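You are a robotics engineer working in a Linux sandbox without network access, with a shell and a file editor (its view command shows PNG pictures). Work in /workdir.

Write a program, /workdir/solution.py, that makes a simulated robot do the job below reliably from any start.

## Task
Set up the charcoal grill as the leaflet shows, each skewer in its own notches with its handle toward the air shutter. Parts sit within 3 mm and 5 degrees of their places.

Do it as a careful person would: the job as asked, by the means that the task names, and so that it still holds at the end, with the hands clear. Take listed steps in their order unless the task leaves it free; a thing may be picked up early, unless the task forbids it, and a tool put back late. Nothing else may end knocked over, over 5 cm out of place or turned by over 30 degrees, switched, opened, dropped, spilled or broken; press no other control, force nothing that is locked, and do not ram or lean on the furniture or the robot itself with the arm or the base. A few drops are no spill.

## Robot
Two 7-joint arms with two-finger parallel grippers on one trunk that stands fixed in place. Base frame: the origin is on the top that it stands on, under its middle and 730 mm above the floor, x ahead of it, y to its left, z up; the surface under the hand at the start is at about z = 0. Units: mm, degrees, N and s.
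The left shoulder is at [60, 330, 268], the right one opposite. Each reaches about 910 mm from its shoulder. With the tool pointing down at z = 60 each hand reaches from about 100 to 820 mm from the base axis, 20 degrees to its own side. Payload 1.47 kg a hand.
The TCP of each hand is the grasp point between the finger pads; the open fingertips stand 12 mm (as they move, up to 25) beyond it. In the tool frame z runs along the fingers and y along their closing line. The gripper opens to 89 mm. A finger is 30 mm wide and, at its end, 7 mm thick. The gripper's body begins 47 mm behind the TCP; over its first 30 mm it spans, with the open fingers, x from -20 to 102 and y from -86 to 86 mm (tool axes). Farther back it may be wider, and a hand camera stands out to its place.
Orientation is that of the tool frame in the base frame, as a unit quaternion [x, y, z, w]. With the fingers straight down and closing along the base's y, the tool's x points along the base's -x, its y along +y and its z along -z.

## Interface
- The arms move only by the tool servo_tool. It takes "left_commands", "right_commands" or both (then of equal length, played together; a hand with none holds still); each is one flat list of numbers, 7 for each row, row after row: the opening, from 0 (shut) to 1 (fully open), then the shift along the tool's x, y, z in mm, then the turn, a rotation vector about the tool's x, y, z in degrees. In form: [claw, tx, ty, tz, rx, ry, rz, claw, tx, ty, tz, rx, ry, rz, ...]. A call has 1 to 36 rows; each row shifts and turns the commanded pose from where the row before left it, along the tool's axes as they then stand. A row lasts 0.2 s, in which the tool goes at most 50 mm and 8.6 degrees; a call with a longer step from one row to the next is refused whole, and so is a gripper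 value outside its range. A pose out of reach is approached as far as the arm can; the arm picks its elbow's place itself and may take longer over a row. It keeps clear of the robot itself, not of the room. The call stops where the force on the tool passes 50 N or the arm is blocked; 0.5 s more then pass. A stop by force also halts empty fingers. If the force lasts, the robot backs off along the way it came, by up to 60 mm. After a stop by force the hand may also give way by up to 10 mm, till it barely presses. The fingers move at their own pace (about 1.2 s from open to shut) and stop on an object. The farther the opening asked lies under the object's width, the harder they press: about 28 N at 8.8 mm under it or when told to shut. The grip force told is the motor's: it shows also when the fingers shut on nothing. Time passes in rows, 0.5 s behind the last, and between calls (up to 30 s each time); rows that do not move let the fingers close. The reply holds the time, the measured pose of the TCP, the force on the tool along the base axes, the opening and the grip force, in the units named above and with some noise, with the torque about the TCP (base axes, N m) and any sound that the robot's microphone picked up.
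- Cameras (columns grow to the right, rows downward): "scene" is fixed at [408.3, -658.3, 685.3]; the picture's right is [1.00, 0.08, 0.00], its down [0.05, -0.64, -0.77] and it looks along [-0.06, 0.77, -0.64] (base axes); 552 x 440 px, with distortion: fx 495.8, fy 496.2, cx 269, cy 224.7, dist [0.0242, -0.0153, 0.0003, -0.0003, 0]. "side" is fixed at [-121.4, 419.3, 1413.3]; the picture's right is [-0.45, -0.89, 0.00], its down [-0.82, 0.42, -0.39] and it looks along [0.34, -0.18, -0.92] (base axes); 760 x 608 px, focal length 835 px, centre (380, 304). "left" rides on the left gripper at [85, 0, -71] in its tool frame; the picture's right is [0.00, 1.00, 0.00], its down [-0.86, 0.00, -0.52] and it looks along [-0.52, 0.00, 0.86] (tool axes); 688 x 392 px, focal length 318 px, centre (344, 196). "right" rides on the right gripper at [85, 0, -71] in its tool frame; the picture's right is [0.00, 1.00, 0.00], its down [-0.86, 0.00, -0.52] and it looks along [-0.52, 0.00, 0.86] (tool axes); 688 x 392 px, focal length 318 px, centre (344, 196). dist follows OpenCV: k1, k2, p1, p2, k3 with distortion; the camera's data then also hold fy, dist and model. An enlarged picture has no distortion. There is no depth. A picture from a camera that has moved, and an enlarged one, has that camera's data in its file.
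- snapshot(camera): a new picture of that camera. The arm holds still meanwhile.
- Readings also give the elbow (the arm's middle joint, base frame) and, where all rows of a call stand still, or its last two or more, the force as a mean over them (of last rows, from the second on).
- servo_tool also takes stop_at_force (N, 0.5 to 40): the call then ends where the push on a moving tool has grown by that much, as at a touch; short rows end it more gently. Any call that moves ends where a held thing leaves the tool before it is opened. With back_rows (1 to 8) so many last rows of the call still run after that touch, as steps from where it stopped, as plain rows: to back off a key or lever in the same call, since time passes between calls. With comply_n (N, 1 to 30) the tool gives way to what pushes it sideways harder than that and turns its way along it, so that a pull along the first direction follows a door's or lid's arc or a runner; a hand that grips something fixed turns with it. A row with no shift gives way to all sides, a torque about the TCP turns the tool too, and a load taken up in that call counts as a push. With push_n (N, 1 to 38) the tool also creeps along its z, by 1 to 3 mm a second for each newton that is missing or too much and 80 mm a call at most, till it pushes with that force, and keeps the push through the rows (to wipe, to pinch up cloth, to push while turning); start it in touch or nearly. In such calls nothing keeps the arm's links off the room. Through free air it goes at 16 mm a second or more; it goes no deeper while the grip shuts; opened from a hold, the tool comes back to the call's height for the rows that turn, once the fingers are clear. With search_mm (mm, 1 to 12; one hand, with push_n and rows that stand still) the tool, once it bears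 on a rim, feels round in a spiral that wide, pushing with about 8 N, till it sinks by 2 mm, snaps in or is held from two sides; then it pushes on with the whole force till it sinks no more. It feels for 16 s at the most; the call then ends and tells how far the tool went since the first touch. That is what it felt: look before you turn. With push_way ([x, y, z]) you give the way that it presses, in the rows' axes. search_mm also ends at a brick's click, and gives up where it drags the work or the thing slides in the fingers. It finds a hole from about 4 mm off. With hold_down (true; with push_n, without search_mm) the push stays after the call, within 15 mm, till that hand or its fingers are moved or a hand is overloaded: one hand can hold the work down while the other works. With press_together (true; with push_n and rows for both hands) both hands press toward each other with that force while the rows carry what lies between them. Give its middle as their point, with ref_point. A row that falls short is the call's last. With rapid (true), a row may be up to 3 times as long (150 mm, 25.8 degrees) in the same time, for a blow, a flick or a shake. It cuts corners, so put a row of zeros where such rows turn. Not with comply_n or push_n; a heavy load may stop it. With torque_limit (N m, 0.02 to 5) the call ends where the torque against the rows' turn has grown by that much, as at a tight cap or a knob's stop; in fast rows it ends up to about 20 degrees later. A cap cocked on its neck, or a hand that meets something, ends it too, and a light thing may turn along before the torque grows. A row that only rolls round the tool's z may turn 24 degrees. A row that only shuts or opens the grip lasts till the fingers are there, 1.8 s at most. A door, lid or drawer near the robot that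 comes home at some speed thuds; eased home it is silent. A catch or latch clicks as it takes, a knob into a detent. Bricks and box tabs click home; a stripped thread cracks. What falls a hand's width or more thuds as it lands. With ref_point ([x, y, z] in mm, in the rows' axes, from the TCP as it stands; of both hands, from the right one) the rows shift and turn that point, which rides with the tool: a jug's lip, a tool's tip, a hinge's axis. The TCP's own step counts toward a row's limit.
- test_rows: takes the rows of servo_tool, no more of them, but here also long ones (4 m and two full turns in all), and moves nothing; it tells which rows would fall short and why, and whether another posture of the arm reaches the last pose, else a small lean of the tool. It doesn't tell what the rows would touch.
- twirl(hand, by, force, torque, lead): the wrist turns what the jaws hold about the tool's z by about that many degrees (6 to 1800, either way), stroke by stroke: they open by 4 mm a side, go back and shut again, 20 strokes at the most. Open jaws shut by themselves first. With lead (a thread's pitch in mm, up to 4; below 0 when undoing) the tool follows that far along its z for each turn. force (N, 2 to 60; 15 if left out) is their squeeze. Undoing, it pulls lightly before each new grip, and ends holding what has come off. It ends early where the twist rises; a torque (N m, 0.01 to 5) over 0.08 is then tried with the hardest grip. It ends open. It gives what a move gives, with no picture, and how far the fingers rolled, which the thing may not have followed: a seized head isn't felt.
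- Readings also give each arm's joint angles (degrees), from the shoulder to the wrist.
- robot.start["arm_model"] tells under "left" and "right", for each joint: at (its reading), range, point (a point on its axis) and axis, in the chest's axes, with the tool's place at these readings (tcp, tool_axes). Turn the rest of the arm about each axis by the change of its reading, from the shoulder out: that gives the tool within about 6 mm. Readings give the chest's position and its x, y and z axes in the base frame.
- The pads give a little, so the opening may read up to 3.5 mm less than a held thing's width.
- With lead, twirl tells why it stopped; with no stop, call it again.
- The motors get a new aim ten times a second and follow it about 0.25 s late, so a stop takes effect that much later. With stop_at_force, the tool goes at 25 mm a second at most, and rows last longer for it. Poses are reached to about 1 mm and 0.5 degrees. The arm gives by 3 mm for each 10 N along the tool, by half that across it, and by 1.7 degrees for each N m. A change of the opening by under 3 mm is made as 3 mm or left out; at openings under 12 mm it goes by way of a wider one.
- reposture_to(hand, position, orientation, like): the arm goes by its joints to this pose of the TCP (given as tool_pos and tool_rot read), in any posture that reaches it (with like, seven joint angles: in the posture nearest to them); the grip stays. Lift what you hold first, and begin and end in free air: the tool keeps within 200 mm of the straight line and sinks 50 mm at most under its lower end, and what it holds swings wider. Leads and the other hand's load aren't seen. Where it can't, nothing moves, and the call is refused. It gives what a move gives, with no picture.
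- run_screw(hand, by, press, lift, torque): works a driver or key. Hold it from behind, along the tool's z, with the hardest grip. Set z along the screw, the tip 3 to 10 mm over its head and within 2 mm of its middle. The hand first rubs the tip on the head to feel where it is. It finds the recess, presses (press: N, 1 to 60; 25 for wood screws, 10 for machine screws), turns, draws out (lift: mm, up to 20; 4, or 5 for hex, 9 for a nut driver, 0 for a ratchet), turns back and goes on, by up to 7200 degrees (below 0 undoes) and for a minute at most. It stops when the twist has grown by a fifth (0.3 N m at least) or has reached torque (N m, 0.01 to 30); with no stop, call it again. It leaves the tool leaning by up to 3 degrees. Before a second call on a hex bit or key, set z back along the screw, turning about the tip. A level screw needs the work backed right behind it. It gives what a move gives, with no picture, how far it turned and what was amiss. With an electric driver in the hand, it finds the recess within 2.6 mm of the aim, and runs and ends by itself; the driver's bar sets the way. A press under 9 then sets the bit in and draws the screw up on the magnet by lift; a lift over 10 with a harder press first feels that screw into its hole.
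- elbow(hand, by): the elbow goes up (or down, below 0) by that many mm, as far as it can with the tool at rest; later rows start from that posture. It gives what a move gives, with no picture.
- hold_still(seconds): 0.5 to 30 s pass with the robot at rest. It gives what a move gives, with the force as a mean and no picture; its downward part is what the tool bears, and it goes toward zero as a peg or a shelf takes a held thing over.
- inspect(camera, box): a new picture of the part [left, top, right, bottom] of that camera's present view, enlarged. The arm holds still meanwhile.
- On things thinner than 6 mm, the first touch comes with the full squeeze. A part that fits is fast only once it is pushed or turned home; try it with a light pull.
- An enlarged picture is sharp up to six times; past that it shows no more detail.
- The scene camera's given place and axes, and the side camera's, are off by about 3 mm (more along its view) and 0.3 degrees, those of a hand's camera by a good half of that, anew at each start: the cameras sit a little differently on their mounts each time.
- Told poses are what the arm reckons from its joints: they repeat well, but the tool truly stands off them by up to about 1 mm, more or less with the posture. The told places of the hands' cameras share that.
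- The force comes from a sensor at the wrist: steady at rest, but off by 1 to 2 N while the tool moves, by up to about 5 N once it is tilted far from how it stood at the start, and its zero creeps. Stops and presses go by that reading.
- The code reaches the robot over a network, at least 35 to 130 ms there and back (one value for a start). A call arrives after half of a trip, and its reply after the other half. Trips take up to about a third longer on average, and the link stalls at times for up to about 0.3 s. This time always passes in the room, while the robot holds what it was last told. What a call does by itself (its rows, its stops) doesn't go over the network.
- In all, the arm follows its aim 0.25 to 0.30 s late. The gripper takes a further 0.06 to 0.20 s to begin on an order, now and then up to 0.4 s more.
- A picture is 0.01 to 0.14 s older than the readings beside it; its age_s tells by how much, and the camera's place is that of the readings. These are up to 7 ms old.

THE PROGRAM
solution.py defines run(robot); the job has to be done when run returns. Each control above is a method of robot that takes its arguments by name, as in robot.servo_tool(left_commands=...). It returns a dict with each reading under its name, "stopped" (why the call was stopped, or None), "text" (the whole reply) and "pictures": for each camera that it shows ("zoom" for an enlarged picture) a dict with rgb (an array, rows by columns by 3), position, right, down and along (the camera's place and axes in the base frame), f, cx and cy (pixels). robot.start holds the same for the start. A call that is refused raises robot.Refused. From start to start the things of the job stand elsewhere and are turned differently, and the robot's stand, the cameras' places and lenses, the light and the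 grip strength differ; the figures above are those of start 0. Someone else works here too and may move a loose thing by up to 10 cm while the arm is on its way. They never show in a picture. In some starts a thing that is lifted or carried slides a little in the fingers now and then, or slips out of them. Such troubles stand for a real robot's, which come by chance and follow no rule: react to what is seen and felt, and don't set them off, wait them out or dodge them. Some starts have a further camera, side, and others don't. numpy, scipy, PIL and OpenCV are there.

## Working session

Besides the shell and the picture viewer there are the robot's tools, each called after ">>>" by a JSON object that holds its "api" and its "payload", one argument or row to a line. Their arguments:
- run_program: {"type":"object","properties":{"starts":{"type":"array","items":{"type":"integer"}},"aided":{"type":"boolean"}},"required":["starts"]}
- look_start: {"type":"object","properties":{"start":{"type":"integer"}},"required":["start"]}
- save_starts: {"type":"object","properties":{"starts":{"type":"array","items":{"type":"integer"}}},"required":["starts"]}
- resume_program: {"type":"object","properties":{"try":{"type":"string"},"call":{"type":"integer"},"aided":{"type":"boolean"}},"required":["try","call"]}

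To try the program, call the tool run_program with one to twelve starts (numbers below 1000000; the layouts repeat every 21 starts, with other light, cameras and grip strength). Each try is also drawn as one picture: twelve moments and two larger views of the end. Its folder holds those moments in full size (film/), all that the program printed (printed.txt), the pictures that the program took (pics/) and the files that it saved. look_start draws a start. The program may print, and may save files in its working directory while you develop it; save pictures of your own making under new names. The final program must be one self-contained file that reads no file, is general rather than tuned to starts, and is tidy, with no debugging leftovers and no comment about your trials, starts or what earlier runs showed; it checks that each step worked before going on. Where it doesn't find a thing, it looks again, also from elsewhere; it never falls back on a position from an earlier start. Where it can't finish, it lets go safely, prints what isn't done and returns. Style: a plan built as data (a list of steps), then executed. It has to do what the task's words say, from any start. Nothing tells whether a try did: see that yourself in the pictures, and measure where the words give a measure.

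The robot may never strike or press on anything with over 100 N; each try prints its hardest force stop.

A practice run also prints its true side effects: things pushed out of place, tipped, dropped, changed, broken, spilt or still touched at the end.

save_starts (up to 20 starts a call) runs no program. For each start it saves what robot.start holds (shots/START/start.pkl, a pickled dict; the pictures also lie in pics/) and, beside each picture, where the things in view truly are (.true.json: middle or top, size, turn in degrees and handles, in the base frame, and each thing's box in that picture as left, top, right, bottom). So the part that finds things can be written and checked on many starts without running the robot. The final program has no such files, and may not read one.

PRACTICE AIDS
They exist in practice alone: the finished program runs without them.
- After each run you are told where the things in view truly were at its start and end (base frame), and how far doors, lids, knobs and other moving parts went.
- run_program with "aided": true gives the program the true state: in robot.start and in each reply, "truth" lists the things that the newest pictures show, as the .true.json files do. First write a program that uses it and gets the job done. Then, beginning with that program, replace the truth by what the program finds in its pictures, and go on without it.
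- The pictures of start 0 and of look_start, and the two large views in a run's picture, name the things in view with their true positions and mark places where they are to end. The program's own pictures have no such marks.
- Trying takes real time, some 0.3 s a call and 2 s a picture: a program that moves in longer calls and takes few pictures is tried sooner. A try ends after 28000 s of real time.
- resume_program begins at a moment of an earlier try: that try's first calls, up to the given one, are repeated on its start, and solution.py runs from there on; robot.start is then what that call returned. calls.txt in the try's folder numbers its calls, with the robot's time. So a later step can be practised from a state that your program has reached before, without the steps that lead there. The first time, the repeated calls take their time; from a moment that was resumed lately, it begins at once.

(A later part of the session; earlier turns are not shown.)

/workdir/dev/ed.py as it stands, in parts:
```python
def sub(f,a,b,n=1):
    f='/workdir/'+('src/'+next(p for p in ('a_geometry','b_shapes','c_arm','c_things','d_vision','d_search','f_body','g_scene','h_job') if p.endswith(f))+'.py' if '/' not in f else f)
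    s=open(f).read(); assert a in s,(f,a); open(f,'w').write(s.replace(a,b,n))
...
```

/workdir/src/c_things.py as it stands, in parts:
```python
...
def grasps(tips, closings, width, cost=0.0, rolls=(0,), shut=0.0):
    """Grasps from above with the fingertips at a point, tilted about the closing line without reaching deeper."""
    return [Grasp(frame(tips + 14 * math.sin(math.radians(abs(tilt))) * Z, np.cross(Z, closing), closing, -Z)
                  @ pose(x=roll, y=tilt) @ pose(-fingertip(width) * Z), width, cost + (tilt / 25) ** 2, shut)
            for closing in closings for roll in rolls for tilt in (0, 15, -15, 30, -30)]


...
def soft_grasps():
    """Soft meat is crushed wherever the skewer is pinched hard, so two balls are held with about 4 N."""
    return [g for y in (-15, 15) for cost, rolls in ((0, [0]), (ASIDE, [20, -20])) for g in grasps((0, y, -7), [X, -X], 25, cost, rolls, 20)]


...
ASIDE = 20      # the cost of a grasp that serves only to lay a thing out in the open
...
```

```bash
cd /workdir; cat src/h_job.py; cat dev/hooks.py dev/build.py dev/t_plan.py dev/ed.py
```

```text
# ---------------------------------------------------------------- the job

@dataclass(eq=False)
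class Step:
    name: str
    kind: Kind
    place: np.ndarray       # in the grill's frame
    entry: float            # how high above its place the part first comes near the grill
    drop: float = 0.0       # how far it slides down its guides by itself
    snug: bool = False      # it goes into a slot, which may have to be felt for
    aside: float = 0.0      # how far in front of its place it comes down, to pass the top of the wall


SCENE = [('grill', GRILL, None), ('leaflet', LEAFLET, None), ('rail holder', HOLDER, None), ('shutter stand', STAND, None),
         ('plate', PLATE, None), ('grate', GRATE, None), ('pepper skewer', PEPPER, PLATE), ('chicken skewer', CHICKEN, PLATE),
         ('meatball skewer', MEATBALL, PLATE), ('rail', RAIL, HOLDER), ('rail', RAIL, HOLDER),
         ('charcoal stick', CHARCOAL, PLATE), ('charcoal stick', CHARCOAL, PLATE), ('air shutter', SHUTTER, PLATE)]

PLAN = [
    Step('air shutter into its guides', SHUTTER, pose((0, -70, 14)), entry=48, drop=29, snug=True, aside=7),
    Step('grate onto the ledges', GRATE, pose((0, 0, 66)), entry=46.2, snug=True),
    Step('first charcoal stick onto the grate', CHARCOAL, pose((-61.2, 0, 85), z=90), entry=6),
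    Step('second charcoal stick onto the grate', CHARCOAL, pose((61.2, 0, 85), z=90), entry=6),
    Step('back rail into its brackets', RAIL, pose((0, 58.5, 112.2)), entry=10.4, snug=True),
    Step('front rail into its brackets', RAIL, pose((0, -58.5, 112.2)), entry=10.4, snug=True),
    Step('chicken skewer into the left notches', CHICKEN, pose((-65, 0, 130)), entry=8),
    Step('pepper skewer into the middle notches', PEPPER, pose((0, 0, 130)), entry=8),
    Step('meatball skewer into the right notches', MEATBALL, pose((65, 0, 130)), entry=8),
]
CARRY = 160         # the height at which a part's lowest point travels
TRIES = 8           # for each step
GUARD = 8           # N; a way down through free air ends at this push


def lift(kind, T):
    """How far a thing is raised from a pose before it travels."""
    return max(CARRY - apply(T, kind.shape.points)[:, 2].min(), 90)


class Job:
    def __init__(self, robot):
        self.body = Body(robot)
        self.eyes = Eyes(self.body)
        self.things = self.body.things
        self.parts = {}                 # the part that each step has put into the grill
        self.setbacks = Counter()       # of the hands and the grasps, in the present step

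    @property
    def grill(self):
        return self.things[0]

    def places(self, step):
        """The poses in which a step's part may be let go."""
        return [raised(self.grill.pose @ step.place @ twin, step.drop) for twin in step.kind.twins]

    # -- choosing

    def costs(self, hand, thing, poses, grasps):
        """How awkward each grasp is (inf: impossible) on the thing in each of the poses, and on the way up from them."""
        body, other = self.body, self.body.other(hand)
        tools = np.array([T @ grasp.tool for T in poses for grasp in grasps])
        opening = hand.opening if hand.load else max(grasp.opening for grasp in grasps)
        joints, costs = hand.arm.solve(tools)
        for share in (0, 0.5, 1):
            rows = np.flatnonzero(costs < np.inf)
            if len(rows) == 0:
                break
            joints[rows], strains = hand.arm.solve(raised(tools[rows], share * lift(thing.kind, poses[0])), joints[rows])
            gaps = body.gaps(hand, joints[rows], opening, body.parking(other), [thing]).T
            tight = np.where((gaps > [0.5, 0, 20]).all(1), ((np.maximum([6, 0, 70] - gaps, 0) / [3, 1, 15]) ** 2).sum(1), np.inf)
            costs[rows] = np.maximum(costs[rows], strains + tight)
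        habits = [grasp.cost / 2 + self.setbacks[hand] + self.setbacks[grasp] for grasp in grasps]
        return costs.reshape(len(poses), len(grasps)) + habits

    def choose(self, thing, step):
        """The hand and the grasp for a thing, and a spot to lay it on first if it cannot go straight to its place."""
        hands, grasps = self.body.hands, thing.kind.grasps
        picks = np.array([self.costs(hand, thing, [thing.pose], grasps)[0] for hand in hands])
        puts = np.array([self.costs(hand, thing, self.places(step), grasps).min(0) for hand in hands])
        totals = picks + puts
        h, g = np.unravel_index(totals.argmin(), totals.shape)
        note('choose', thing.name, hands[h].name, g, 0, 'cost', totals.min().round(1), 'pick', picks.min(1).round(1), 'put', puts.min(1).round(1))  #D
        direct = hands[h], grasps[g], None
        if totals.min() < min(picks.min() + puts.min() + 5, ASIDE):
            return direct
        if picks.min() + puts.min() == np.inf:
            raise Trouble(f'no hand can get at the {thing.name} or at its place')
        useful = np.unique(np.r_[np.argsort(picks.min(0))[:3], np.argsort(puts.min(0))[:3]])
        for spots in np.array_split(self.free_spots(thing), 4):
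            there = np.array([self.costs(hand, thing, spots, [grasps[i] for i in useful]) for hand in hands])
            bring, fetch = there + picks[:, None, useful], (there + puts[:, None, useful]).min((0, 2))
            both = bring + fetch[:, None]
            if both.min() < 2 * (picks.min() + puts.min()) + 8:
                h, s, g = np.unravel_index(both.argmin(), both.shape)
                note('stage', hands[h].name, useful[g], spots[s][:3, 3], both.min())  #D
                return hands[h], grasps[useful[g]], spots[s]
        if totals.min() == np.inf:
            raise Trouble(f'there is no way to bring the {thing.name} to its place')
        return direct

    def free_spots(self, thing):
        """Poses in which the thing could be laid on the table, those with the most room about them first."""
        eyes = self.eyes
        grid = [(x, y, 0) for x in range(180, 620, 40) for y in np.arange(eyes.low[1] + 130, eyes.high[1] - 130, 40)]
        spots = np.array([pose(at, z=yaw) @ thing.kind.rests[0] for at in grid for yaw in range(0, 360, 30)])
        obstacles = solids(eyes.others(thing)) + [TRUNK] + [hand.arm.column for hand in self.body.hands]
        room = clearance(obstacles, apply(spots, thing.kind.shape.faces[:60]), enough=70.0)
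        merit = room - np.abs(spots[:, 1, 3]) / 8 - np.abs(spots[:, 0, 3] - 400) / 8 + np.random.default_rng(0).uniform(0, 30, len(room))
        return spots[room > 20][np.argsort(-merit[room > 20])][:240]

    def easiest(self, hand, poses):
        """Which of the poses the hand can best bring its load to, as it holds it now."""
        held = Grasp(inv(hand.grip), hand.grasp.width, 0)
        costs = self.costs(hand, hand.load, poses, [held])[:, 0] + [norm(offset(hand.load.pose, T)[3:]) / 180 for T in poses]
        if costs.min() == np.inf:
            raise Trouble(f'the {hand.name} hand cannot bring the {hand.load.name} there')
        return poses[costs.argmin()]

    # -- handling

    def hover(self, hand, tool, height):
        """Travels to a height above a pose of the tool, in the posture that leads straight down to it."""
        above = raised(tool, height)
        self.body.park(self.body.other(hand))
        self.body.travel(hand, above, hand.arm.solve(above, hand.arm.solve(tool)[0])[0][0])

    def pick(self, hand, thing, grasp):
        body, eyes, height = self.body, self.eyes, lift(thing.kind, thing.pose)
        self.hover(hand, thing.pose @ grasp.tool, height)
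        planned = thing.pose
        eyes.review([eyes.picture(hand)])
        note('from above', offset(planned, thing.pose))  #D
        if norm(offset(planned, thing.pose)[:3]) > 6 or self.costs(hand, thing, [thing.pose], [grasp])[0, 0] == np.inf:
            raise Trouble(f'the {thing.name} or something beside it has been moved')
        body.set_fingers(hand, grasp.opening)
        body.move(hand, raised(thing.pose @ grasp.tool, 45), 5, stop_at_force=GUARD)
        T, sureness, _ = eyes.check(thing, [eyes.picture(hand)], 1.5)
        note('before grasp', offset(thing.pose, T), sureness)  #D
        if sureness < FAINT or norm(T[:3, 3] - thing.pose[:3, 3]) > 6:
            raise Trouble(f'the {thing.name} has been moved')
        thing.pose = T
        body.adjust(hand, raised(T @ grasp.tool, 40))
        if body.follow(hand, [T @ grasp.tool], 4, stop_at_force=5) and hand.tool[2, 3] > (T @ grasp.tool)[2, 3] + 3:
            raise Trouble(f'the fingers met something beside the {thing.name}')
        note('at grasp', offset(T @ grasp.tool, hand.tool))  #D
        body.set_fingers(hand, grasp.shut)
        body.call('hold_still', seconds=0.8)
        note('width', hand.opening, hand.squeeze, hand.force)  #D
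        if not hand.grips(grasp):
            raise Trouble(f'the fingers missed the {thing.name}')
        hand.load, hand.grasp, hand.grip = thing, grasp, inv(grasp.tool)
        body.move(hand, raised(hand.tool, 45), 8)
        self.see_load(hand, eyes.picture(hand))
        self.rise(hand)

    def see_load(self, hand, picture):
        """Measures how the thing sits in the fingers; they let it shift only in the plane of their pads."""
        thing = hand.load
        pads = hand.tool @ pose((fingertip(hand.grasp.width) - 8) * Z)
        shape, others = thing.kind.squeezed or thing.kind.shape, self.eyes.others(thing)
        fits = [measure(shape, thing.pose, [picture], (doubt, 0.3, doubt, 0.3, 1.5 * doubt, 0.3), others, pads) for doubt in (1.5, 5)]
        T, sureness, _ = fits[int(fits[1][1] > 1.3 * fits[0][1])]
        note('in hand', *[x for F, s, _ in fits for x in (offset(hand.grasp.tool, inv(F) @ hand.tool), s)], hand.force)  #D
        if sureness < FAINT / 2:
            raise Trouble(f'the {thing.name} has shifted in the fingers')
        thing.pose, hand.grip = T, inv(hand.tool) @ T

    def lower(self, hand, goal, entry, snug=False):
        """Lowers the load gently from just above the entry to the goal. Tells whether it got there."""
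        tool = goal @ inv(hand.grip)
        self.body.move(hand, raised(tool, entry + 3), 5, stop_at_force=GUARD)
        self.body.adjust(hand, raised(tool, entry + 3))
        note('entry', offset(raised(goal, entry + 3), hand.load.pose), hand.force, hand.moment)  #D
        for feeling in (False, False, True, True) if snug else (False, False):
            if feeling:
                self.body.feel_down(hand)
            else:
                self.body.follow(hand, [raised(tool, -1.5)], 1.2, stop_at_force=4)
            note('felt' if feeling else 'lowered', offset(goal, hand.load.pose), hand.force, hand.moment)  #D
            if hand.load.pose[2, 3] < goal[2, 3] + 2.5:
                return True
        return False

    def rise(self, hand):
        """Lifts the load straight up to where it can travel."""
        self.body.move(hand, raised(hand.tool, max(CARRY - apply(hand.load.pose, hand.load.kind.shape.points)[:, 2].min(), 0)), 10)

    def withdraw(self, hand):
        """Lets go and takes the hand straight up into free air."""
        hand.load = None
        self.body.set_fingers(hand, min(max(hand.opening + 12, hand.asked), FULL_OPENING))
        self.body.follow(hand, [raised(hand.tool, max(CARRY + 25 - hand.tool[2, 3], 45))], 10)
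        self.body.set_fingers(hand, FULL_OPENING)

    def over_grill(self, hand, step):
        """Brings the load over its place, measuring the grill and the grip. Returns the place, or None if the grill is gone."""
        place, pictures = inv(self.grill.pose) @ self.easiest(hand, self.places(step)), []

        def tool():
            return self.grill.pose @ pose(-step.aside * Y) @ place @ inv(hand.grip)

        self.hover(hand, tool(), lift(step.kind, place))
        for height in (None, step.entry - step.drop + 8):
            if height:
                self.body.move(hand, raised(tool(), height), 5, stop_at_force=GUARD)
            pictures.append(self.eyes.picture(hand))
            self.see_load(hand, pictures[-1])
            T, sureness, _ = self.eyes.check(self.grill, pictures, 1.5)
            note('grill', offset(self.grill.pose, T), sureness)  #D
            if sureness < FAINT:
                return None
            self.eyes.shift(self.grill, T)
        return self.grill.pose @ place

    def insert(self, hand, step):
        thing = hand.load
        for _ in range(3):
            goal = self.over_grill(hand, step)
            if goal is not None and self.lower(hand, goal, step.entry - step.drop, step.snug):
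                thing.pose, thing.seated, self.parts[step] = raised(goal, -step.drop), True, thing
                return self.withdraw(hand)
            self.rise(hand)
            if goal is None:
                self.eyes.locate(self.grill)
        raise Trouble(f'the {thing.name} does not go in')

    def lay_down(self, hand, spot):
        self.hover(hand, spot @ inv(hand.grip), lift(hand.load.kind, spot))
        self.eyes.review([self.eyes.picture(hand)])
        if clearance(solids(self.eyes.others(hand.load)), apply(spot, hand.load.kind.shape.points)[None])[0] < 8:
            raise Trouble(f'the spot for the {hand.load.name} is no longer free')
        self.lower(hand, spot, 15)
        self.withdraw(hand)

    def clear_hands(self):
        """Lays what the hands hold on a free spot, or as a last resort right below, and takes them up into free air."""
        for hand in self.body.hands:
            for skip in range(4):
                with suppress(Trouble):
                    if hand.load:
                        self.rise(hand)
                        self.lay_down(hand, self.easiest(hand, self.free_spots(hand.load)[skip::4]))
            with suppress(Trouble):
                if hand.load:
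                    self.body.follow(hand, [raised(hand.tool, -hand.tool[2, 3])], 4, stop_at_force=5)
            if hand.asked < FULL_OPENING:
                self.withdraw(hand)

    # -- carrying out the plan

    def verify(self, step):
        """Looks at the part of a step; it and any earlier part that is seen out of its place count as not done."""
        eyes, thing = self.eyes, self.parts[step]
        pictures = eyes.look(eyes.nearest_hand(thing.middle), thing.middle, 280)
        T, sureness, _ = eyes.check(self.grill, pictures)
        if sureness > SURE:
            eyes.shift(self.grill, T)
        else:
            eyes.locate(self.grill)
            pictures = eyes.look(eyes.nearest_hand(thing.middle), thing.middle, 280)
        for earlier, part in list(self.parts.items()):
            T, sureness, share = measure(part.kind.shape, part.pose, pictures, (2, 2, 2, 1, 1, 1), eyes.others(part))
            error = offset(part.pose, T)
            note('PLACED' if part is thing else '  still', earlier.name, error, sureness, share)  #D
            astray = norm(error[:3]) > 2.4 or norm(error[3:]) > 4
            if part is thing and (astray or sureness < FAINT):
                part.pose, part.seated = T, False
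                del self.parts[earlier]

    def attempt(self, step):
        """One try at a step: its part is put in its place, or else laid out so that the next try can do that."""
        loose = [thing for thing in self.things if thing.kind is step.kind and not thing.seated]
        thing = min(loose, key=lambda thing: norm(thing.middle - self.grill.middle))
        self.eyes.locate(thing)
        hand, grasp, spot = self.choose(thing, step)
        try:
            self.pick(hand, thing, grasp)
            if spot is not None:
                return self.lay_down(hand, spot)
            self.insert(hand, step)
        except Trouble:
            self.setbacks.update([hand, grasp])
            raise
        self.verify(step)

    def carry_out(self, plan):
        tries = Counter()
        while (step := next((step for step in plan if step not in self.parts), None)) and tries[step] < TRIES:
            if not tries[step]:
                self.setbacks.clear()
            tries[step] += 1
            try:
                self.attempt(step)
            except Trouble as trouble:
                print(f'{step.name}: {trouble}')
                note('TROUBLE', trouble)  #D
                self.clear_hands()


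def run(robot):
    job = Job(robot)
    try:
        job.eyes.survey(SCENE)
        job.eyes.locate(job.grill)
        job.carry_out(PLAN)
    except Trouble as trouble:
        print(trouble)
    job.clear_hands()
    missing = [step.name for step in PLAN if step not in job.parts]
    print('Not done: ' + '; '.join(missing) if missing else 'The grill is set up.')


import pickle, time, traceback, sys
np.set_printoptions(precision=2, suppress=True, linewidth=220)
DEBUG = None
LOG = open('log.txt', 'w'); KEPT = []; STATE = dict(clock=0, truth={}, calls=0, cpu=time.process_time())
def note(*a):
    print(f"[{STATE['calls']} {STATE['clock']:.0f}s]", *[round(float(x), 2) if isinstance(x, (float, np.floating)) else x for x in a], file=LOG, flush=True)
def trace(body, control, arguments, reply):
    STATE['clock'] = reply['clock']; STATE['calls'] += 1
    if reply['stopped'] and 'stop_at_force' not in arguments: note('STOPPED', control, reply['stopped'])
    with open('replies.txt', 'a') as f: print(STATE['calls'], control, {k: (len(v) // 7, np.round(v[:7], 2).tolist()) if 'commands' in k else v for k, v in arguments.items() if k not in ('like', 'position', 'orientation')}, reply['text'].replace('\n', ' | '), file=f)
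def keep(eyes, hand, picture):
    STATE['calls'] += 1
    with open('kept.pkl', 'ab') as f:
        pickle.dump(dict(call=STATE['calls'], hand=hand.name, tool=picture.tool, opening=hand.opening, mount=hand.mount, table=hand.table_colour, joints=[h.joints for h in eyes.body.hands],
                         load=hand.load and eyes.things.index(hand.load), bounds=(eyes.low,eyes.high), walls=eyes.body.walls, things=[(t.name, t.pose, t.seated) for t in eyes.things]), f)
def landed(hand, before, goal, stopped, options):
    with open('landed.pkl', 'ab') as f: pickle.dump((STATE['calls'], hand.name, before, goal, hand.tool, stopped, options), f)
def report(thing, sureness):
    note('seen', thing.name, thing.pose[:3, 3].round(1), round(heading(thing.pose[:, 0]), 1), 'up', thing.pose[2, :3], sureness)
_run = run
def run(robot):
    try: _run(robot)
    except Exception:
        print(traceback.format_exc()[-700:]); note(traceback.format_exc())
    note('cpu', time.process_time() - STATE['cpu'])
import sys,re
parts=['a_geometry','b_shapes','c_arm','c_things','d_vision','d_search','f_body','g_scene','h_job']
s=''.join(open(f'/workdir/src/{p}.py').read() for p in parts)
if 'final' in sys.argv:
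    s=''.join(l for l in s.splitlines(True) if not l.rstrip().endswith('#D'))
else:
    s+=open('/workdir/dev/hooks.py').read()
    for a in sys.argv[1:]: s+='\n'+open(a).read()
compile(s,'solution.py','exec'); open('/workdir/solution.py','w').write(s); print(len(s.splitlines()),'lines')
from t_find import *
class Fake:
    class Refused(Exception): pass
    def __init__(s,d): s.start=d['start']
KN=pickle.load(open('dev/known.pkl','rb'))
def setup(i):
    job=Job(Fake(sv.load(i))); job.things+=[Thing(n,dict(ORDER)[n],T) for n,T in KN[i]]
    left=488 if i==16 else 790; job.eyes.low,job.eyes.high=np.array([20,left-1290]),np.array([730,left])
    job.body.walls=[(AS_IS, np.array([box((760, 1000), 2000, (0, 1500)), box(1000, (left + 225, 2000), (0, 1500))]))]; job.body.keep_off=[LOW_AIR]
    return job
def why(job,th,T):
    b=job.body
    for h in b.hands:
        rows=[]
        for k,g in enumerate(th.kind.grasps):
            q,st=h.arm.solve(T@g.tool); o=b.other(h)
            if st[0]==np.inf: continue
            obs={'table':[TABLE],'trunk':[TRUNK],'col':[h.arm.column,o.arm.column],'wall':b.walls,**{t.name:solids([t]) for t in job.things if t is not th}}
            P,r=hand_points(round(g.opening)); _,B,s=h.arm.link_spheres(q)
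            f={n:clearance(ob,apply((T@g.tool)[None],P),r)[0] for n,ob in obs.items()}; l={n:clearance(ob,B,s)[0] for n,ob in obs.items() if n!='col'}
            ff,ll,_=b.gaps(h,q,g.opening,b.parking(o),[th])
            rows.append((-min(ff[0],ll[0]),h.name,k,st.round(1),ff.round(),ll.round(),{n:round(float(v)) for n,v in f.items() if v<2},{n:round(float(v)) for n,v in l.items() if v<0}))
        for r in sorted(rows,key=lambda r:r[0])[:2]: print('    ',*r[1:])
for i in map(int,sys.argv[1:]) if __name__=='__main__' else ():
    job=setup(i)
    out=[]; lib.note=lambda *a: out.append(a); t0=time.time(); s=f'{i:2d} '
    for step in PLAN:
        th=next(t for t in job.things if t.kind is step.kind and not t.seated)
        try:
            for k in range(3):
                out.clear(); h,g,goal=job.choose(th,step)
                if goal is None: break
                th.pose=goal; s+=f'(stage {out[-1][1][0]}{out[-1][2]} {out[0][6]:.0f}->{out[-1][-1]:.1f} {goal[0,3]:.0f},{goal[1,3]:.0f})'
            s+=f'{th.name[:4]} {h.name[0]}{out[0][3]} {out[0][6]:.1f} | '
        except Trouble as e:
            s+=f'{th.name[:4]} FAIL | '; pk=out[0][8].min()==np.inf; print(i,th.name,'pick' if pk else 'put',th.pose[:3,3],round(heading(th.pose[:,0]))); why(job,th,th.pose if pk else raised(job.grill.pose@step.place,step.drop))
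        th.pose=job.grill.pose@step.place; th.seated=True
    if 'FAIL' not in s and ('stage' in s or os.environ.get('ALL')): print(s,f'{time.time()-t0:.0f}s',flush=True)
def sub(f,a,b,n=1):
    f='/workdir/'+('src/'+next(p for p in ('a_geometry','b_shapes','c_arm','c_things','d_vision','d_search','f_body','g_scene','h_job') if p.endswith(f))+'.py' if '/' not in f else f)
    s=open(f).read(); assert a in s,(f,a); open(f,'w').write(s.replace(a,b,n))
def between(f,a,b,new):
    f='/workdir/src/'+next(p for p in ('a_geometry','b_shapes','c_arm','c_things','d_vision','d_search','f_body','g_scene','h_job') if p.endswith(f))+'.py'
    s=open(f).read(); i=s.index(a); j=s.index(b,i+1) if b else len(s); open(f,'w').write(s[:i]+new+s[j:])
```

```bash
cd /workdir/dev; python3 - <<'E'
from ed import *
sub('job',"(gaps > [0.5, 0, 20])","(gaps > [0.5, 0, 12])")
sub('things',"""    return [g for y in (-15, 15) for cost, rolls in ((0, [0]), (ASIDE, [20, -20])) for g in grasps((0, y, -7), [X, -X], 25, cost, rolls, 20)]""",
"""    return [g for y in (-15, 15) for z, cost, rolls in ((-7, 0, [0]), (-6, ASIDE, [12, -12]), (-3, ASIDE + 2, [22, -22]))
            for g in grasps((0, y, z), [X, -X], 25, cost, rolls, 20)]""")
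E
cd ..; python3 dev/build.py; dev/py dev/t_plan.py 11 16 12
```

```text
1529 lines
11 (stage l1 inf->12.6 518,188)air  r0 12.5 | iron l7 0.4 | char l0 0.4 | char r5 0.6 | notc l7 0.4 | notc l5 0.0 | chic r0 0.1 | pepp l2 1.7 | meat l5 0.0 |  7s
16 air  r1 2.9 | iron l7 0.4 | char r0 0.4 | char r5 0.4 | notc l5 0.0 | notc r2 0.6 | (stage r52 24->24.8 460,-32)chic r0 0.1 | pepp r0 0.1 | (stage r20 22->23.7 500,-192)meat r50 0.0 |  9s
12 (stage l38 inf->26.1 602,-12)air  l1 0.9 | iron l0 0.3 | char r5 0.4 | char r5 0.4 | notc l5 0.0 | notc l5 1.1 | chic l2 1.4 | pepp l0 0.2 | meat r55 0.1 |  7s
```

>>> {"api": "run_program", "payload": {
  "starts": [0,16,11,12]
}}

```text
start 0: the program ran to its end; ended at 977 s after 561 calls; force stops 0; side effects: none; picture: runs/016_start0/film.png
truly, at the start (base frame, mm): clay table grill middle [278.0, 135.0, 62.0], turned -97.0 degrees; iron fire grate middle [267.0, 525.0, 16.0], turned 117.0 degrees; air shutter middle [613.0, -119.0, 4.0], turned -63.0 degrees; notched rail middle [402.0, 452.0, 20.0], turned -89.0 degrees; charcoal stick middle [559.0, 72.0, 13.0], turned -92.0 degrees; notched rail middle [450.0, 453.0, 20.0], turned -89.0 degrees; charcoal stick middle [467.0, -201.0, 13.0], turned -40.0 degrees; chicken skewer middle [147.0, -68.0, 16.0], turned -98.0 degrees; pepper skewer middle [224.0, -196.0, 21.0], turned 22.0 degrees; meatball skewer middle [458.0, 62.0, 13.0], turned -35.0 degrees; shutter stand middle [445.0, -85.0, 20.0], turned -90.0 degrees; skewer plate middle [249.0, -155.0, 5.0], turned -99.0 degrees
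truly, at the end (base frame, mm): clay table grill middle [278.0, 135.0, 62.0], turned -97.0 degrees; iron fire grate middle [282.0, 134.0, 82.0], turned 83.0 degrees; air shutter middle [200.0, 145.0, 60.0], turned -97.0 degrees; notched rail middle [339.0, 127.0, 124.0], turned -97.0 degrees; charcoal stick middle [289.0, 195.0, 84.0], turned 83.0 degrees; notched rail middle [224.0, 141.0, 124.0], turned -97.0 degrees; charcoal stick middle [274.0, 74.0, 84.0], turned 83.0 degrees; chicken skewer middle [276.0, 200.0, 129.0], turned -97.0 degrees; pepper skewer middle [268.0, 136.0, 129.0], turned -97.0 degrees; meatball skewer middle [259.0, 72.0, 129.0], turned -97.0 degrees; shutter stand middle [445.0, -85.0, 20.0], turned -90.0 degrees; skewer plate middle [249.0, -155.0, 5.0], turned -99.0 degrees
The grill is set up.

start 16: the program ran to its end; ended at 1466 s after 843 calls; force stops 0; side effects: none; picture: runs/016_start16/film.png
truly, at the start (base frame, mm): clay table grill middle [291.0, -177.0, 62.0], turned -95.0 degrees; iron fire grate middle [153.0, 145.0, 16.0], turned -15.0 degrees; air shutter middle [523.0, -198.0, 4.0], turned -53.0 degrees; notched rail middle [468.0, 27.0, 12.0], turned 88.0 degrees; charcoal stick middle [499.0, -523.0, 13.0], turned 139.0 degrees; notched rail middle [131.0, -160.0, 12.0], turned -84.0 degrees; charcoal stick middle [628.0, -302.0, 13.0], turned -98.0 degrees; chicken skewer middle [150.0, -447.0, 13.0], turned -97.0 degrees; pepper skewer middle [256.0, -586.0, 19.0], turned -136.0 degrees; meatball skewer middle [273.0, -370.0, 21.0], turned 90.0 degrees; leaflet middle [635.0, 84.0, 133.0], turned -92.0 degrees; rail holder middle [375.0, 150.0, 9.0], turned -90.0 degrees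; shutter stand middle [445.0, -385.0, 20.0], turned -90.0 degrees
truly, at the end (base frame, mm): clay table grill middle [291.0, -177.0, 62.0], turned -95.0 degrees; iron fire grate middle [294.0, -177.0, 82.0], turned -95.0 degrees; air shutter middle [214.0, -171.0, 60.0], turned -95.0 degrees; notched rail middle [353.0, -183.0, 124.0], turned 85.0 degrees; charcoal stick middle [291.0, -238.0, 84.0], turned 86.0 degrees; notched rail middle [131.0, -160.0, 12.0], turned -84.0 degrees; charcoal stick middle [300.0, -118.0, 84.0], turned -95.0 degrees; chicken skewer middle [150.0, -447.0, 13.0], turned -97.0 degrees; pepper skewer middle [256.0, -586.0, 19.0], turned -136.0 degrees; meatball skewer middle [273.0, -370.0, 21.0], turned 90.0 degrees
first charcoal stick onto the grate: the right hand cannot bring the charcoal stick there
front rail into its brackets: the rail is not to be seen
front rail into its brackets: the rail is not to be seen
front rail into its brackets: the rail is not to be seen
front rail into its brackets: the rail is not to be seen
front rail into its brackets: the rail is not to be seen
front rail into its brackets: the rail is not to be seen
front rail into its brackets: the rail is not to be seen
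front rail into its brackets: the rail is not to be seen
Not done: front rail into its brackets; chicken skewer into the left notches; pepper skewer into the middle notches; meatball skewer into the right notches

start 11: the program ran to its end; ended at 646 s after 350 calls; force stops 0; side effects: none; picture: runs/016_start11/film.png
truly, at the start (base frame, mm): clay table grill middle [276.0, 236.0, 62.0], turned 92.0 degrees; iron fire grate middle [121.0, 567.0, 16.0], turned 102.0 degrees; air shutter middle [518.0, 135.0, 4.0], turned 132.0 degrees; notched rail middle [456.0, 472.0, 12.0], turned 87.0 degrees; charcoal stick middle [484.0, -155.0, 13.0], turned -100.0 degrees; notched rail middle [251.0, 569.0, 12.0], turned 83.0 degrees; charcoal stick middle [405.0, -109.0, 13.0], turned 71.0 degrees; chicken skewer middle [262.0, -53.0, 21.0], turned -89.0 degrees; pepper skewer middle [226.0, -187.0, 13.0], turned 90.0 degrees; meatball skewer middle [260.0, 14.0, 21.0], turned -89.0 degrees; shutter stand middle [445.0, 15.0, 20.0], turned -90.0 degrees; skewer plate middle [276.0, -53.0, 5.0], turned -89.0 degrees; leaflet middle [609.0, 502.0, 133.0], turned -84.0 degrees; rail holder middle [375.0, 550.0, 9.0], turned -90.0 degrees
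truly, at the end (base frame, mm): clay table grill middle [276.0, 236.0, 62.0], turned 92.0 degrees; iron fire grate middle [121.0, 567.0, 16.0], turned 102.0 degrees; air shutter middle [553.0, 184.0, 4.0], turned 23.0 degrees; notched rail middle [456.0, 472.0, 12.0], turned 87.0 degrees; charcoal stick middle [484.0, -155.0, 13.0], turned -100.0 degrees; notched rail middle [251.0, 569.0, 12.0], turned 83.0 degrees; charcoal stick middle [405.0, -109.0, 13.0], turned 71.0 degrees; chicken skewer middle [262.0, -53.0, 21.0], turned -89.0 degrees; pepper skewer middle [226.0, -187.0, 13.0], turned 90.0 degrees; meatball skewer middle [260.0, 14.0, 21.0], turned -89.0 degrees; shutter stand middle [445.0, 15.0, 20.0], turned -90.0 degrees; skewer plate middle [276.0, -53.0, 5.0], turned -89.0 degrees; leaflet middle [609.0, 502.0, 133.0], turned -84.0 degrees
air shutter into its guides: the right arm falls short
air shutter into its guides: the right arm falls short
air shutter into its guides: the air shutter slipped out of the fingers
air shutter into its guides: the air shutter slipped out of the fingers
air shutter into its guides: the air shutter slipped out of the fingers
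Not done: air shutter into its guides; grate onto the ledges; first charcoal stick onto the grate; second charcoal stick onto the grate; back rail into its brackets; front rail into its brackets; chicken skewer into the left notches; pepper skewer into the middle notches; meatball skewer into the right notches

start 12: the program ran to its end; ended at 1476 s after 853 calls; force stops 0; side effects: grill meatball broken; picture: runs/016_start12/film.png
truly, at the start (base frame, mm): clay table grill middle [253.0, 187.0, 62.0], turned 178.0 degrees; iron fire grate middle [238.0, 508.0, 16.0], turned 79.0 degrees; air shutter middle [398.0, 24.0, 4.0], turned 85.0 degrees; notched rail middle [453.0, 380.0, 12.0], turned -96.0 degrees; charcoal stick middle [418.0, -277.0, 13.0], turned -116.0 degrees; notched rail middle [399.0, 450.0, 20.0], turned -90.0 degrees; charcoal stick middle [644.0, -204.0, 13.0], turned 147.0 degrees; chicken skewer middle [216.0, -174.0, 21.0], turned -76.0 degrees; pepper skewer middle [229.0, -258.0, 21.0], turned 72.0 degrees; meatball skewer middle [150.0, -92.0, 21.0], turned -105.0 degrees; shutter stand middle [406.0, -65.0, 20.0], turned -67.0 degrees; skewer plate middle [230.0, -171.0, 5.0], turned -76.0 degrees; leaflet middle [620.0, 276.0, 133.0], turned -94.0 degrees
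truly, at the end (base frame, mm): clay table grill middle [253.0, 187.0, 62.0], turned 178.0 degrees; iron fire grate middle [255.0, 184.0, 82.0], turned -2.0 degrees; air shutter middle [256.0, 265.0, 60.0], turned 178.0 degrees; notched rail middle [251.0, 124.0, 124.0], turned 178.0 degrees; charcoal stick middle [315.0, 181.0, 84.0], turned 178.0 degrees; notched rail middle [255.0, 242.0, 124.0], turned 178.0 degrees; charcoal stick middle [192.0, 186.0, 84.0], turned 178.0 degrees; chicken skewer middle [319.0, 194.0, 129.0], turned 178.0 degrees; pepper skewer middle [253.0, 196.0, 129.0], turned 178.0 degrees; meatball skewer middle [150.0, -93.0, 22.0], turned -105.0 degrees; skewer plate middle [230.0, -171.0, 5.0], turned -76.0 degrees; shutter stand middle [406.0, -65.0, 20.0], turned -67.0 degrees
meatball skewer into the right notches: the fingers missed the meatball skewer
meatball skewer into the right notches: the left arm has no free way
meatball skewer into the right notches: the meatball skewer is not to be seen
meatball skewer into the right notches: the meatball skewer is not to be seen
meatball skewer into the right notches: the fingers missed the meatball skewer
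meatball skewer into the right notches: the meatball skewer is not to be seen
meatball skewer into the right notches: the fingers missed the meatball skewer
meatball skewer into the right notches: the meatball skewer is not to be seen
Not done: meatball skewer into the right notches
```

```bash
cd /workdir; ls runs | tail -8; cat runs/016_start0/log.txt | cut -c1-200 | grep -v still | head -170
```

```text
013_start0
013_start3
014_start3
015_start3
016_start0
016_start11
016_start12
016_start16
[46 76s] seen grill [281.2 133.6   1.1] -97.1 up [0. 0. 1.] 0.27
[46 76s] seen leaflet [525.9 433.4   5.6] -80.8 up [-0.    0.87  0.5 ] 0.34
[46 76s] seen rail holder [425.2 451.7   1.5] 91.3 up [ 0. -0.  1.] 0.22
[46 76s] seen shutter stand [444.3 -85.1   0.4] 89.8 up [ 0. -0.  1.] 0.39
[46 76s] seen plate [ 248.3 -155.3    0.7] 81.2 up [ 0. -0.  1.] 0.39
[46 76s] seen grate [267.1 523.9   1.3] 116.2 up [-0. -0.  1.] 0.31
[46 76s] seen pepper skewer [ 219.5 -182.6   24.1] 22.0 up [-0.    0.01  1.  ] 0.26
[46 76s] seen chicken skewer [159.7 -70.4  19.5] -98.2 up [0.   0.12 0.99] 0.22
[46 76s] seen meatball skewer [464.7  73.1  13.8] -35.3 up [ 0.   -0.01  1.  ] 0.36
[46 76s] seen rail [449.1 449.   13.8] 91.3 up [ 0.   -0.02  1.  ] 0.37
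[46 76s] seen rail [401.1 448.4  13.5] 91.3 up [0. 0. 1.] 0.37
[46 76s] seen charcoal stick [557.3  72.2  13.1] 177.7 up [0.   0.01 1.  ] 0.31
[46 76s] seen charcoal stick [ 466.4 -201.7   13.5] 49.9 up [0.   0.01 1.  ] 0.29
[46 76s] seen air shutter [654.3 -98.2   2. ] -62.9 up [-0.01  0.96  0.29] 0.32
[56 123s] seen grill [281.4 134.4   0.7] -97.0 up [-0.  0.  1.] 0.3
[68 148s] seen air shutter [655.6 -98.9   3. ] -63.3 up [-0.    0.96  0.3 ] 0.26
[68 148s] seen chicken skewer [159.7 -70.4  19.5] -98.2 up [0.   0.12 0.99] 0.14
[68 148s] choose air shutter left 1 0 cost 1.6 pick [ 0.1 10. ] put [1.5 0.2]
[77 165s] from above [-0.97 -0.2  -1.21 -0.43  0.29  0.22]
[81 173s] before grasp [-0.21 -0.3   0.67  0.23  0.09 -0.06] 0.27
[86 179s] at grasp [-0.39  0.19  1.06  0.02 -0.37 -0.28]
[88 182s] width 64.0 27.3 [-0.3  0.   0.5]
[91 186s] in hand [-0.17  0.01 -0.21 -0.    0.18  0.  ] 0.26 [-0.19  0.01 -0.08  0.    0.24  0.  ] 0.33 [-0.1  0.  -1.1]
[98 197s] in hand [-0.18  0.03 -0.01 -0.01  0.5   0.01] 0.37 [-0.08  0.03 -0.26 -0.01 -1.17  0.01] 0.41 [ 0.3  0.1 -1.1]
[98 197s] grill [ 0.14  0.85 -0.03  0.01  0.   -0.09] 0.29
[101 203s] in hand [-0.08  0.04 -0.28 -0.01 -1.12  0.01] 0.4 [-0.08  0.04 -0.27 -0.01 -1.16  0.01] 0.4 [ 0.3  0.1 -1.2]
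[101 203s] grill [ 0.15 -0.08 -0.1   0.   -0.    0.04] 0.29
[106 207s] entry [-0.53  0.68  0.35  0.16  0.22 -0.15] [-0.9  0.3 -0.9] [-0.02  0.04 -0.01]
[107 212s] lowered [-0.85 -0.04 -1.65 -0.2   0.17  0.37] [ 0.4  0.  -1.2] [-0.02 -0.02 -0.04]
[115 226s] refused it found no way there; nothing moved
[122 241s] PLACED air shutter into its guides [-0.12 -0.3  -0.24  0.53 -0.01  0.22] 0.19 1.0
[132 259s] seen grate [267.1 524.5  -0. ] 116.6 up [ 0.   -0.01  1.  ] 0.35
[132 259s] choose grate left 5 0 cost 0.0 pick [ 0. inf] put [0. 0.]
[136 267s] from above [ 0.05  0.45 -0.58 -0.1  -0.02 -0.  ]
[140 276s] before grasp [-0.17 -0.14 -0.2   0.31 -0.    0.03] 0.33
[145 282s] at grasp [-0.08  1.12  0.14 -0.15  0.08 -0.09]
[147 284s] width 14.1 28.4 [-0.8  1.2  0.3]
[150 287s] in hand [-0.53 -0.02  0.18 -0.06  0.39  0.04] 0.25 [-0.55 -0.01  0.2  -0.07  0.39  0.04] 0.25 [-0.1  0.  -5.3]
[156 297s] in hand [-0.55 -0.08  0.27 -0.09  0.33 -0.02] 0.24 [-0.55 -0.08  0.27 -0.09  0.33 -0.02] 0.24 [-0.1  0.1 -5.2]
[156 297s] grill [-0.05 -0.35 -0.28 -0.05 -0.    0.14] 0.26
[159 300s] in hand [-0.58 -0.12  0.24 -0.1   0.47 -0.01] 0.22 [-0.58 -0.13  0.23 -0.1   0.48 -0.01] 0.22 [-0.1  0.2 -5.1]
[159 300s] grill [ 0.02  0.1   0.18 -0.02 -0.01 -0.03] 0.18
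[160 302s] entry [ 0.34  0.29 -0.27  0.04 -0.08 -0.16] [-0.3  0.1 -4.9] [ 0.   -0.03 -0.01]
[162 312s] lowered [ 0.19 -0.13 -1.07  0.04 -0.08 -0.16] [ 0.  -0.1 -5.1] [ 0.01 -0.01  0.  ]
[172 325s] PLACED grate onto the ledges [-0.64 -0.91  0.42 -0.01  0.13 -0.17] 0.22 0.97
[179 335s] seen charcoal stick [558.   72.6  15.2] -1.2 up [-0.  0.  1.] 0.31
[179 335s] choose charcoal stick right 5 0 cost 0.4 pick [0. 0.] put [0.4 0.4]
[187 352s] from above [-0.11 -0.63 -0.18 -0.09 -0.    0.  ]
[191 360s] before grasp [ 0.42 -0.25 -0.17 -0.16  0.   -0.16] 0.32
[194 365s] at grasp [ 0.47  0.17 -0.01  0.16 -0.01  0.24]
[196 368s] width 25.9 27.7 [-0.5 -0.4  0.8]
[199 371s] in hand [ 0.03  0.02 -0.48 -0.   -0.04  0.01] 0.25 [ 0.25  0.02 -1.36 -0.    0.63  0.01] 0.28 [-0.2 -0.5  0.1]
[204 381s] in hand [-0.07  0.04 -0.48 -0.   -0.21  0.01] 0.18 [-0.13  0.04 -0.27 -0.   -0.47  0.01] 0.18 [-0.6 -0.3  0.1]
[204 381s] grill [ 0.13  0.47 -0.36  0.01 -0.   -0.06] 0.36
[207 386s] in hand [-0.17  0.03 -0.45 -0.   -0.13  0.  ] 0.11 [-2.71  0.09  1.7  -0.    2.21  0.04] 0.1 [-0.7 -0.5 -0.1]
[207 386s] grill [ 0.15  0.12 -0.37  0.02 -0.03  0.03] 0.35
[208 387s] entry [-0.21  0.13  0.48  0.19 -0.02  0.02] [-0.7 -0.1 -0.1] [ 0.   -0.12 -0.01]
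[209 390s] lowered [-0.78 -0.96  0.38 -0.13 -0.04  0.02] [-0.8 -0.1  0.8] [ 0.03 -0.12 -0.01]
[222 413s] PLACED first charcoal stick onto the grate [-0.29 -0.23  0.28 -0.18 -0.09  0.23] 0.22 1.0
[232 429s] seen charcoal stick [ 466.9 -201.9   13.9] 49.9 up [0. 0. 1.] 0.24
[232 429s] seen chicken skewer [159.7 -70.4  19.5] -98.2 up [0.   0.12 0.99] 0.15
[232 429s] seen rail [401.8 450.5  10. ] 91.5 up [0. 0. 1.] 0.11
[232 429s] choose charcoal stick right 5 0 cost 0.4 pick [0. 0.] put [0.4 0.4]
[236 438s] from above [-0.18  0.41  0.03  0.01 -0.    0.16]
[240 446s] before grasp [ 0.21 -0.32 -0.01  0.07 -0.    0.  ] 0.26
[242 450s] at grasp [ 0.18 -0.42 -0.31 -0.04 -0.01  0.08]
[244 452s] width 25.9 28.1 [-0.5 -0.4  0.5]
[247 456s] in hand [-0.21  0.04 -0.17 -0.    0.3   0.02] 0.26 [-0.24  0.04 -0.44 -0.    0.8   0.02] 0.26 [-0.6 -0.6 -0.2]
[252 463s] in hand [-0.36  0.07  0.02 -0.   -0.    0.03] 0.15 [-0.62  0.05  0.72 -0.   -0.74  0.02] 0.16 [-0.3 -0.7 -0.5]
[252 463s] grill [-0.08  0.02 -0.23  0.    0.    0.05] 0.3
[255 469s] in hand [-0.49  0.04  0.19 -0.    0.22  0.01] 0.13 [-0.73  0.04  0.54 -0.    0.27  0.01] 0.13 [-0.4 -0.6  0.1]
[255 469s] grill [-0.24 -0.14 -0.47 -0.    0.    0.02] 0.23
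[256 470s] entry [-0.22  0.31  0.34 -0.12 -0.    0.04] [-0.5 -0.8 -0.3] [ 0.1  -0.09 -0.02]
[257 472s] lowered [-0.58 -0.2  -0.27  0.28  0.1  -0.04] [-1.  -0.9  2.6] [-0.05 -0.08 -0.03]
[272 500s] PLACED second charcoal stick onto the grate [ 0.22 -0.62  0.67 -0.05 -0.09 -0.15] 0.26 1.0
[279 510s] seen rail [402.2 451.9   9.8] 91.5 up [0. 0. 1.] 0.45
[279 510s] choose rail left 0 0 cost 0.7 pick [0.7 inf] put [0. 0.]
[283 517s] from above [ 0.05  0.28 -0.09  0.09  0.01 -0.1 ]
[287 526s] before grasp [-0.43 -0.22 -0.11  0.04  0.01 -0.04] 0.62
[290 530s] at grasp [-0.07  0.28  1.06 -0.47 -0.41  0.04]
[292 533s] width 5.9 27.8 [-0.5 -0.3  0.3]
[295 536s] in hand [ 0.37 -0.03  0.28 -0.   -0.27 -0.01] 0.44 [ 0.24 -0.04  0.97 -0.01 -0.73 -0.02] 0.44 [ 0.  -0.1 -2.6]
[300 544s] in hand [ 0.38  0.08  0.29 -0.04 -0.28  0.07] 0.4 [ 0.37  0.08  0.33 -0.04 -0.31  0.07] 0.4 [ 0.  -0.1 -2.5]
[300 544s] grill [-0.15 -0.03  0.31 -0.   -0.   -0.04] 0.32
[303 549s] in hand [ 0.38  0.1   0.16 -0.07 -0.15  0.06] 0.39 [ 0.52  0.12 -0.45 -0.08  0.28  0.08] 0.4 [ 0.  -0.2 -2.3]
[303 549s] grill [ 0.19  0.03  0.11 -0.03 -0.02  0.02] 0.3
[308 553s] entry [ 0.29 -0.19 -0.59 -0.06 -0.22  0.15] [-0.1 -0.1 -2.4] [-0.01 -0.01 -0.01]
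[309 556s] lowered [ 0.41 -0.17 -0.39  0.42 -0.19  0.06] [-0.1 -0.3 -0.9] [ 0.18 -0.06 -0.02]
[319 569s] PLACED back rail into its brackets [1.01 0.18 0.34 0.56 0.08 0.06] 0.3 1.0
[326 580s] seen rail [449.9 452.8  10.1] 91.4 up [ 0. -0.  1.] 0.5
[326 580s] choose rail left 5 0 cost 0.6 pick [0.6 inf] put [0. 0.]
[330 588s] from above [ 0.45  0.35 -0.1  -0.08 -0.01  0.03]
[334 596s] before grasp [ 0.31 -0.24 -0.1  -0.01 -0.01  0.  ] 0.58
[336 600s] at grasp [-0.06  0.09  0.92 -0.24  0.19 -0.23]
[338 603s] width 5.9 27.9 [-0.4 -0.5  0.6]
[341 606s] in hand [ 0.39  0.01  0.11 -0.   -0.38 -0.01] 0.34 [ 0.39 -0.    0.39 -0.01 -0.63 -0.01] 0.34 [ 0.  -0.2 -2.6]
[347 615s] in hand [ 0.4   0.03  0.08 -0.03 -0.39 -0.01] 0.27 [ 0.43  0.03  0.   -0.03 -0.31 -0.01] 0.27 [ 0.  -0.3 -2.4]
[347 615s] grill [-0.24  0.51  0.54 -0.01 -0.    0.16] 0.21
[350 620s] in hand [ 0.41  0.01  0.04 -0.06 -0.3  -0.01] 0.24 [ 0.5   0.02 -0.29 -0.06 -0.12 -0.01] 0.24 [ 0.  -0.2 -2.5]
[350 620s] grill [-0.43 -0.09  0.36  0.01  0.    0.06] 0.24
[351 622s] entry [-0.12 -0.12  0.23 -0.08  0.22  0.09] [-0.1 -0.2 -2.3] [ 0.01 -0.03  0.  ]
[352 625s] lowered [ 0.19  0.35 -0.48  0.04 -0.34  0.02] [-0.1 -0.2 -2.1] [ 0.04 -0.06 -0.02]
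[365 645s] PLACED front rail into its brackets [ 0.21 -1.01  0.29 -0.4   0.06  0.07] 0.19 1.0
[376 668s] seen chicken skewer [160.  -69.9  20. ] -98.0 up [-0.    0.11  0.99] 0.32
[376 668s] choose chicken skewer left 4 0 cost 3.2 pick [0.9 1. ] put [0.4 1.1]
[380 676s] from above [-0.  0.  0.  0.  0. -0.]
[384 684s] before grasp [-0.08 -0.25  0.05  0.79  0.    0.01] 0.23
[389 690s] at grasp [ 0.25  0.31 -0.07  0.4  -0.09  0.13]
[391 693s] width 3.3 25.1 [-0.1 -0.5  0.3]
[394 696s] in hand [ 0.65  0.    0.29 -0.   -0.65  0.  ] 0.07 [ 1.02  0.01  0.12  0.   -0.81  0.01] 0.08 [-0.2 -0.3 -0.4]
[399 703s] in hand [ 0.72  0.01  0.34 -0.   -0.67  0.  ] 0.07 [ 0.7   0.01  0.73  0.   -0.21  0.01] 0.06 [ 0.  -0.3 -0.4]
[399 703s] grill [-0.04 -0.21  0.02  0.   -0.   -0.18] 0.09
[411 722s] seen grill [281.  133.9   0.4] -97.1 up [0. 0. 1.] 0.19
[418 739s] in hand [ 0.69  0.    0.32 -0.   -0.57  0.  ] 0.07 [ 2.94  0.02  1.51  0.   -3.37  0.01] 0.02 [ 0.2 -0.2 -0.2]
[418 739s] grill [-0.17  0.22 -0.01 -0.   -0.   -0.16] 0.1
[421 744s] in hand [ 0.63  0.01  0.33 -0.   -0.43  0.  ] 0.07 [ 0.64  0.    0.77 -0.    0.2   0.  ] 0.06 [ 0.1 -0.3 -0.2]
[421 744s] grill [ 0.35 -0.06  0.04 -0.    0.01  0.04] 0.15
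[426 749s] entry [ 0.04 -0.17 -0.35 -0.09  0.31  0.05] [-0.3 -0.1 -0.3] [ 0.   -0.04 -0.03]
[427 752s] lowered [ 0.18  0.64  0.95  0.41 -0.11  0.17] [-0.5  0.   1.1] [ 0.01 -0.09 -0.02]
[437 765s] PLACED chicken skewer into the left notches [ 0.08  0.35 -0.27  0.03  0.05 -0.14] 0.28 1.0
[444 774s] seen pepper skewer [ 218.5 -182.3   23.3] 22.1 up [0. 0. 1.] 0.4
[444 774s] choose pepper skewer right 2 0 cost 3.0 pick [10.   1.1] put [0.1 0.1]
[452 790s] from above [-0. -0.  0.  0. -0. -0.]
[456 798s] before grasp [ 0.1  -0.37  0.03  0.3   0.   -0.09] 0.28
[458 801s] at grasp [-0.12 -0.35 -0.78  0.02  0.    0.05]
[460 804s] width 3.3 25.1 [-0.4 -1.   0. ]
[463 807s] in hand [-0.03  0.01  0.02 -0.    0.08 -0.01] 0.22 [ 0.09  0.02  0.2  -0.    0.58  0.  ] 0.22 [-1.  -1.  -0.4]
[469 818s] in hand [ 0.06  0.01  0.02 -0.    0.05 -0.  ] 0.11 [ 0.45  0.01 -0.31 -0.    0.37 -0.  ] 0.12 [ 0.1 -1.2 -0.1]
[469 818s] grill [ 0.05  1.52 -0.54 -0.    0.    0.13] 0.1
[472 823s] in hand [-0.12  0.01  0.13  0.    0.1   0.01] 0.1 [ 0.41  0.02 -0.19  0.    0.3   0.02] 0.1 [ 0.3 -0.8  0.1]
[472 823s] grill [ 0.03 -0.01 -0.3   0.01 -0.    0.01] 0.09
[483 841s] seen grill [280.9 134.    0.6] -97.0 up [-0.  0.  1.] 0.23
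[491 860s] in hand [-0.17 -0.    0.18 -0.    0.13 -0.  ] 0.11 [ 0.37  0.02 -0.27  0.    0.5   0.02] 0.12 [ 0.3 -0.8  0.1]
[491 860s] grill [ 0.17  1.19 -0.42 -0.    0.    0.04] 0.12
[494 865s] in hand [-0.13  0.01  0.23  0.    0.13  0.01] 0.1 [-0.43  0.01  0.73  0.    0.23  0.01] 0.1 [-0.3 -0.9  0. ]
[494 865s] grill [-0.01  0.01 -0.21  0.    0.    0.04] 0.09
[497 868s] entry [-0.26 -0.08  0.58  0.2   0.12 -0.16] [-0.2 -1.   0.1] [ 0.13 -0.01 -0.06]
[498 871s] lowered [ 0.38  0.12  1.23  0.32  0.12 -0.27] [-0.2 -1.4  1.4] [ 0.15 -0.04 -0.05]
[511 893s] PLACED pepper skewer into the middle notches [ 0.18 -0.32 -0.22  0.    0.05  0.48] 0.33 1.0
[518 903s] seen meatball skewer [465.3  73.6  14.7] -35.3 up [-0.  0.  1.] 0.42
[518 903s] choose meatball skewer right 50 0 cost 0.0 pick [0. 0.] put [0. 0.]
[525 917s] from above [ 0.75 -0.23 -0.01  0.66  0.   -0.17]
[529 926s] before grasp [-0.24  0.45 -0.1   0.58 -0.   -0.02] 0.3
[531 930s] at grasp [-0.26 -0.71 -0.51  0.34  0.27 -0.12]
[533 932s] width 21.5 4.1 [-0.6 -0.8  1. ]
[536 936s] in hand [-0.89 -0.01 -0.55 -0.    0.35  0.01] 0.1 [-1.63 -0.01 -0.84 -0.    2.41  0.02] 0.12 [-0.4 -1.1  0. ]
[541 944s] in hand [-1.28 -0.06 -0.63  0.    0.83  0.02] 0.11 [-2.25 -0.06 -0.66 -0.    2.47  0.02] 0.13 [-0.4 -1.2  0.1]
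[541 944s] grill [ 0.27  0.68 -0.24  0.02 -0.   -0.09] 0.2
[544 950s] in hand [-1.54 -0.08 -0.69  0.    1.14  0.02] 0.1 [-1.93 -0.08 -0.51  0.    2.2   0.03] 0.12 [-0.2 -1.3  0.2]
[544 950s] grill [ 0.01  0.25 -0.11  0.05  0.    0.03] 0.17
[545 951s] entry [-0.11 -0.22  0.45  0.   -0.05  0.06] [-0.3 -0.8  0.4] [ 0.1  -0.04 -0.01]
[546 954s] lowered [-0.83  0.2   0.55  0.01 -0.16  0.06] [-0.4 -1.4  1. ] [ 0.14 -0.09 -0.02]
[560 977s] PLACED meatball skewer into the right notches [-0.38 -1.85  0.21 -0.2   0.06  0.1 ] 0.43 1.0
[560 977s] cpu 99.87
```

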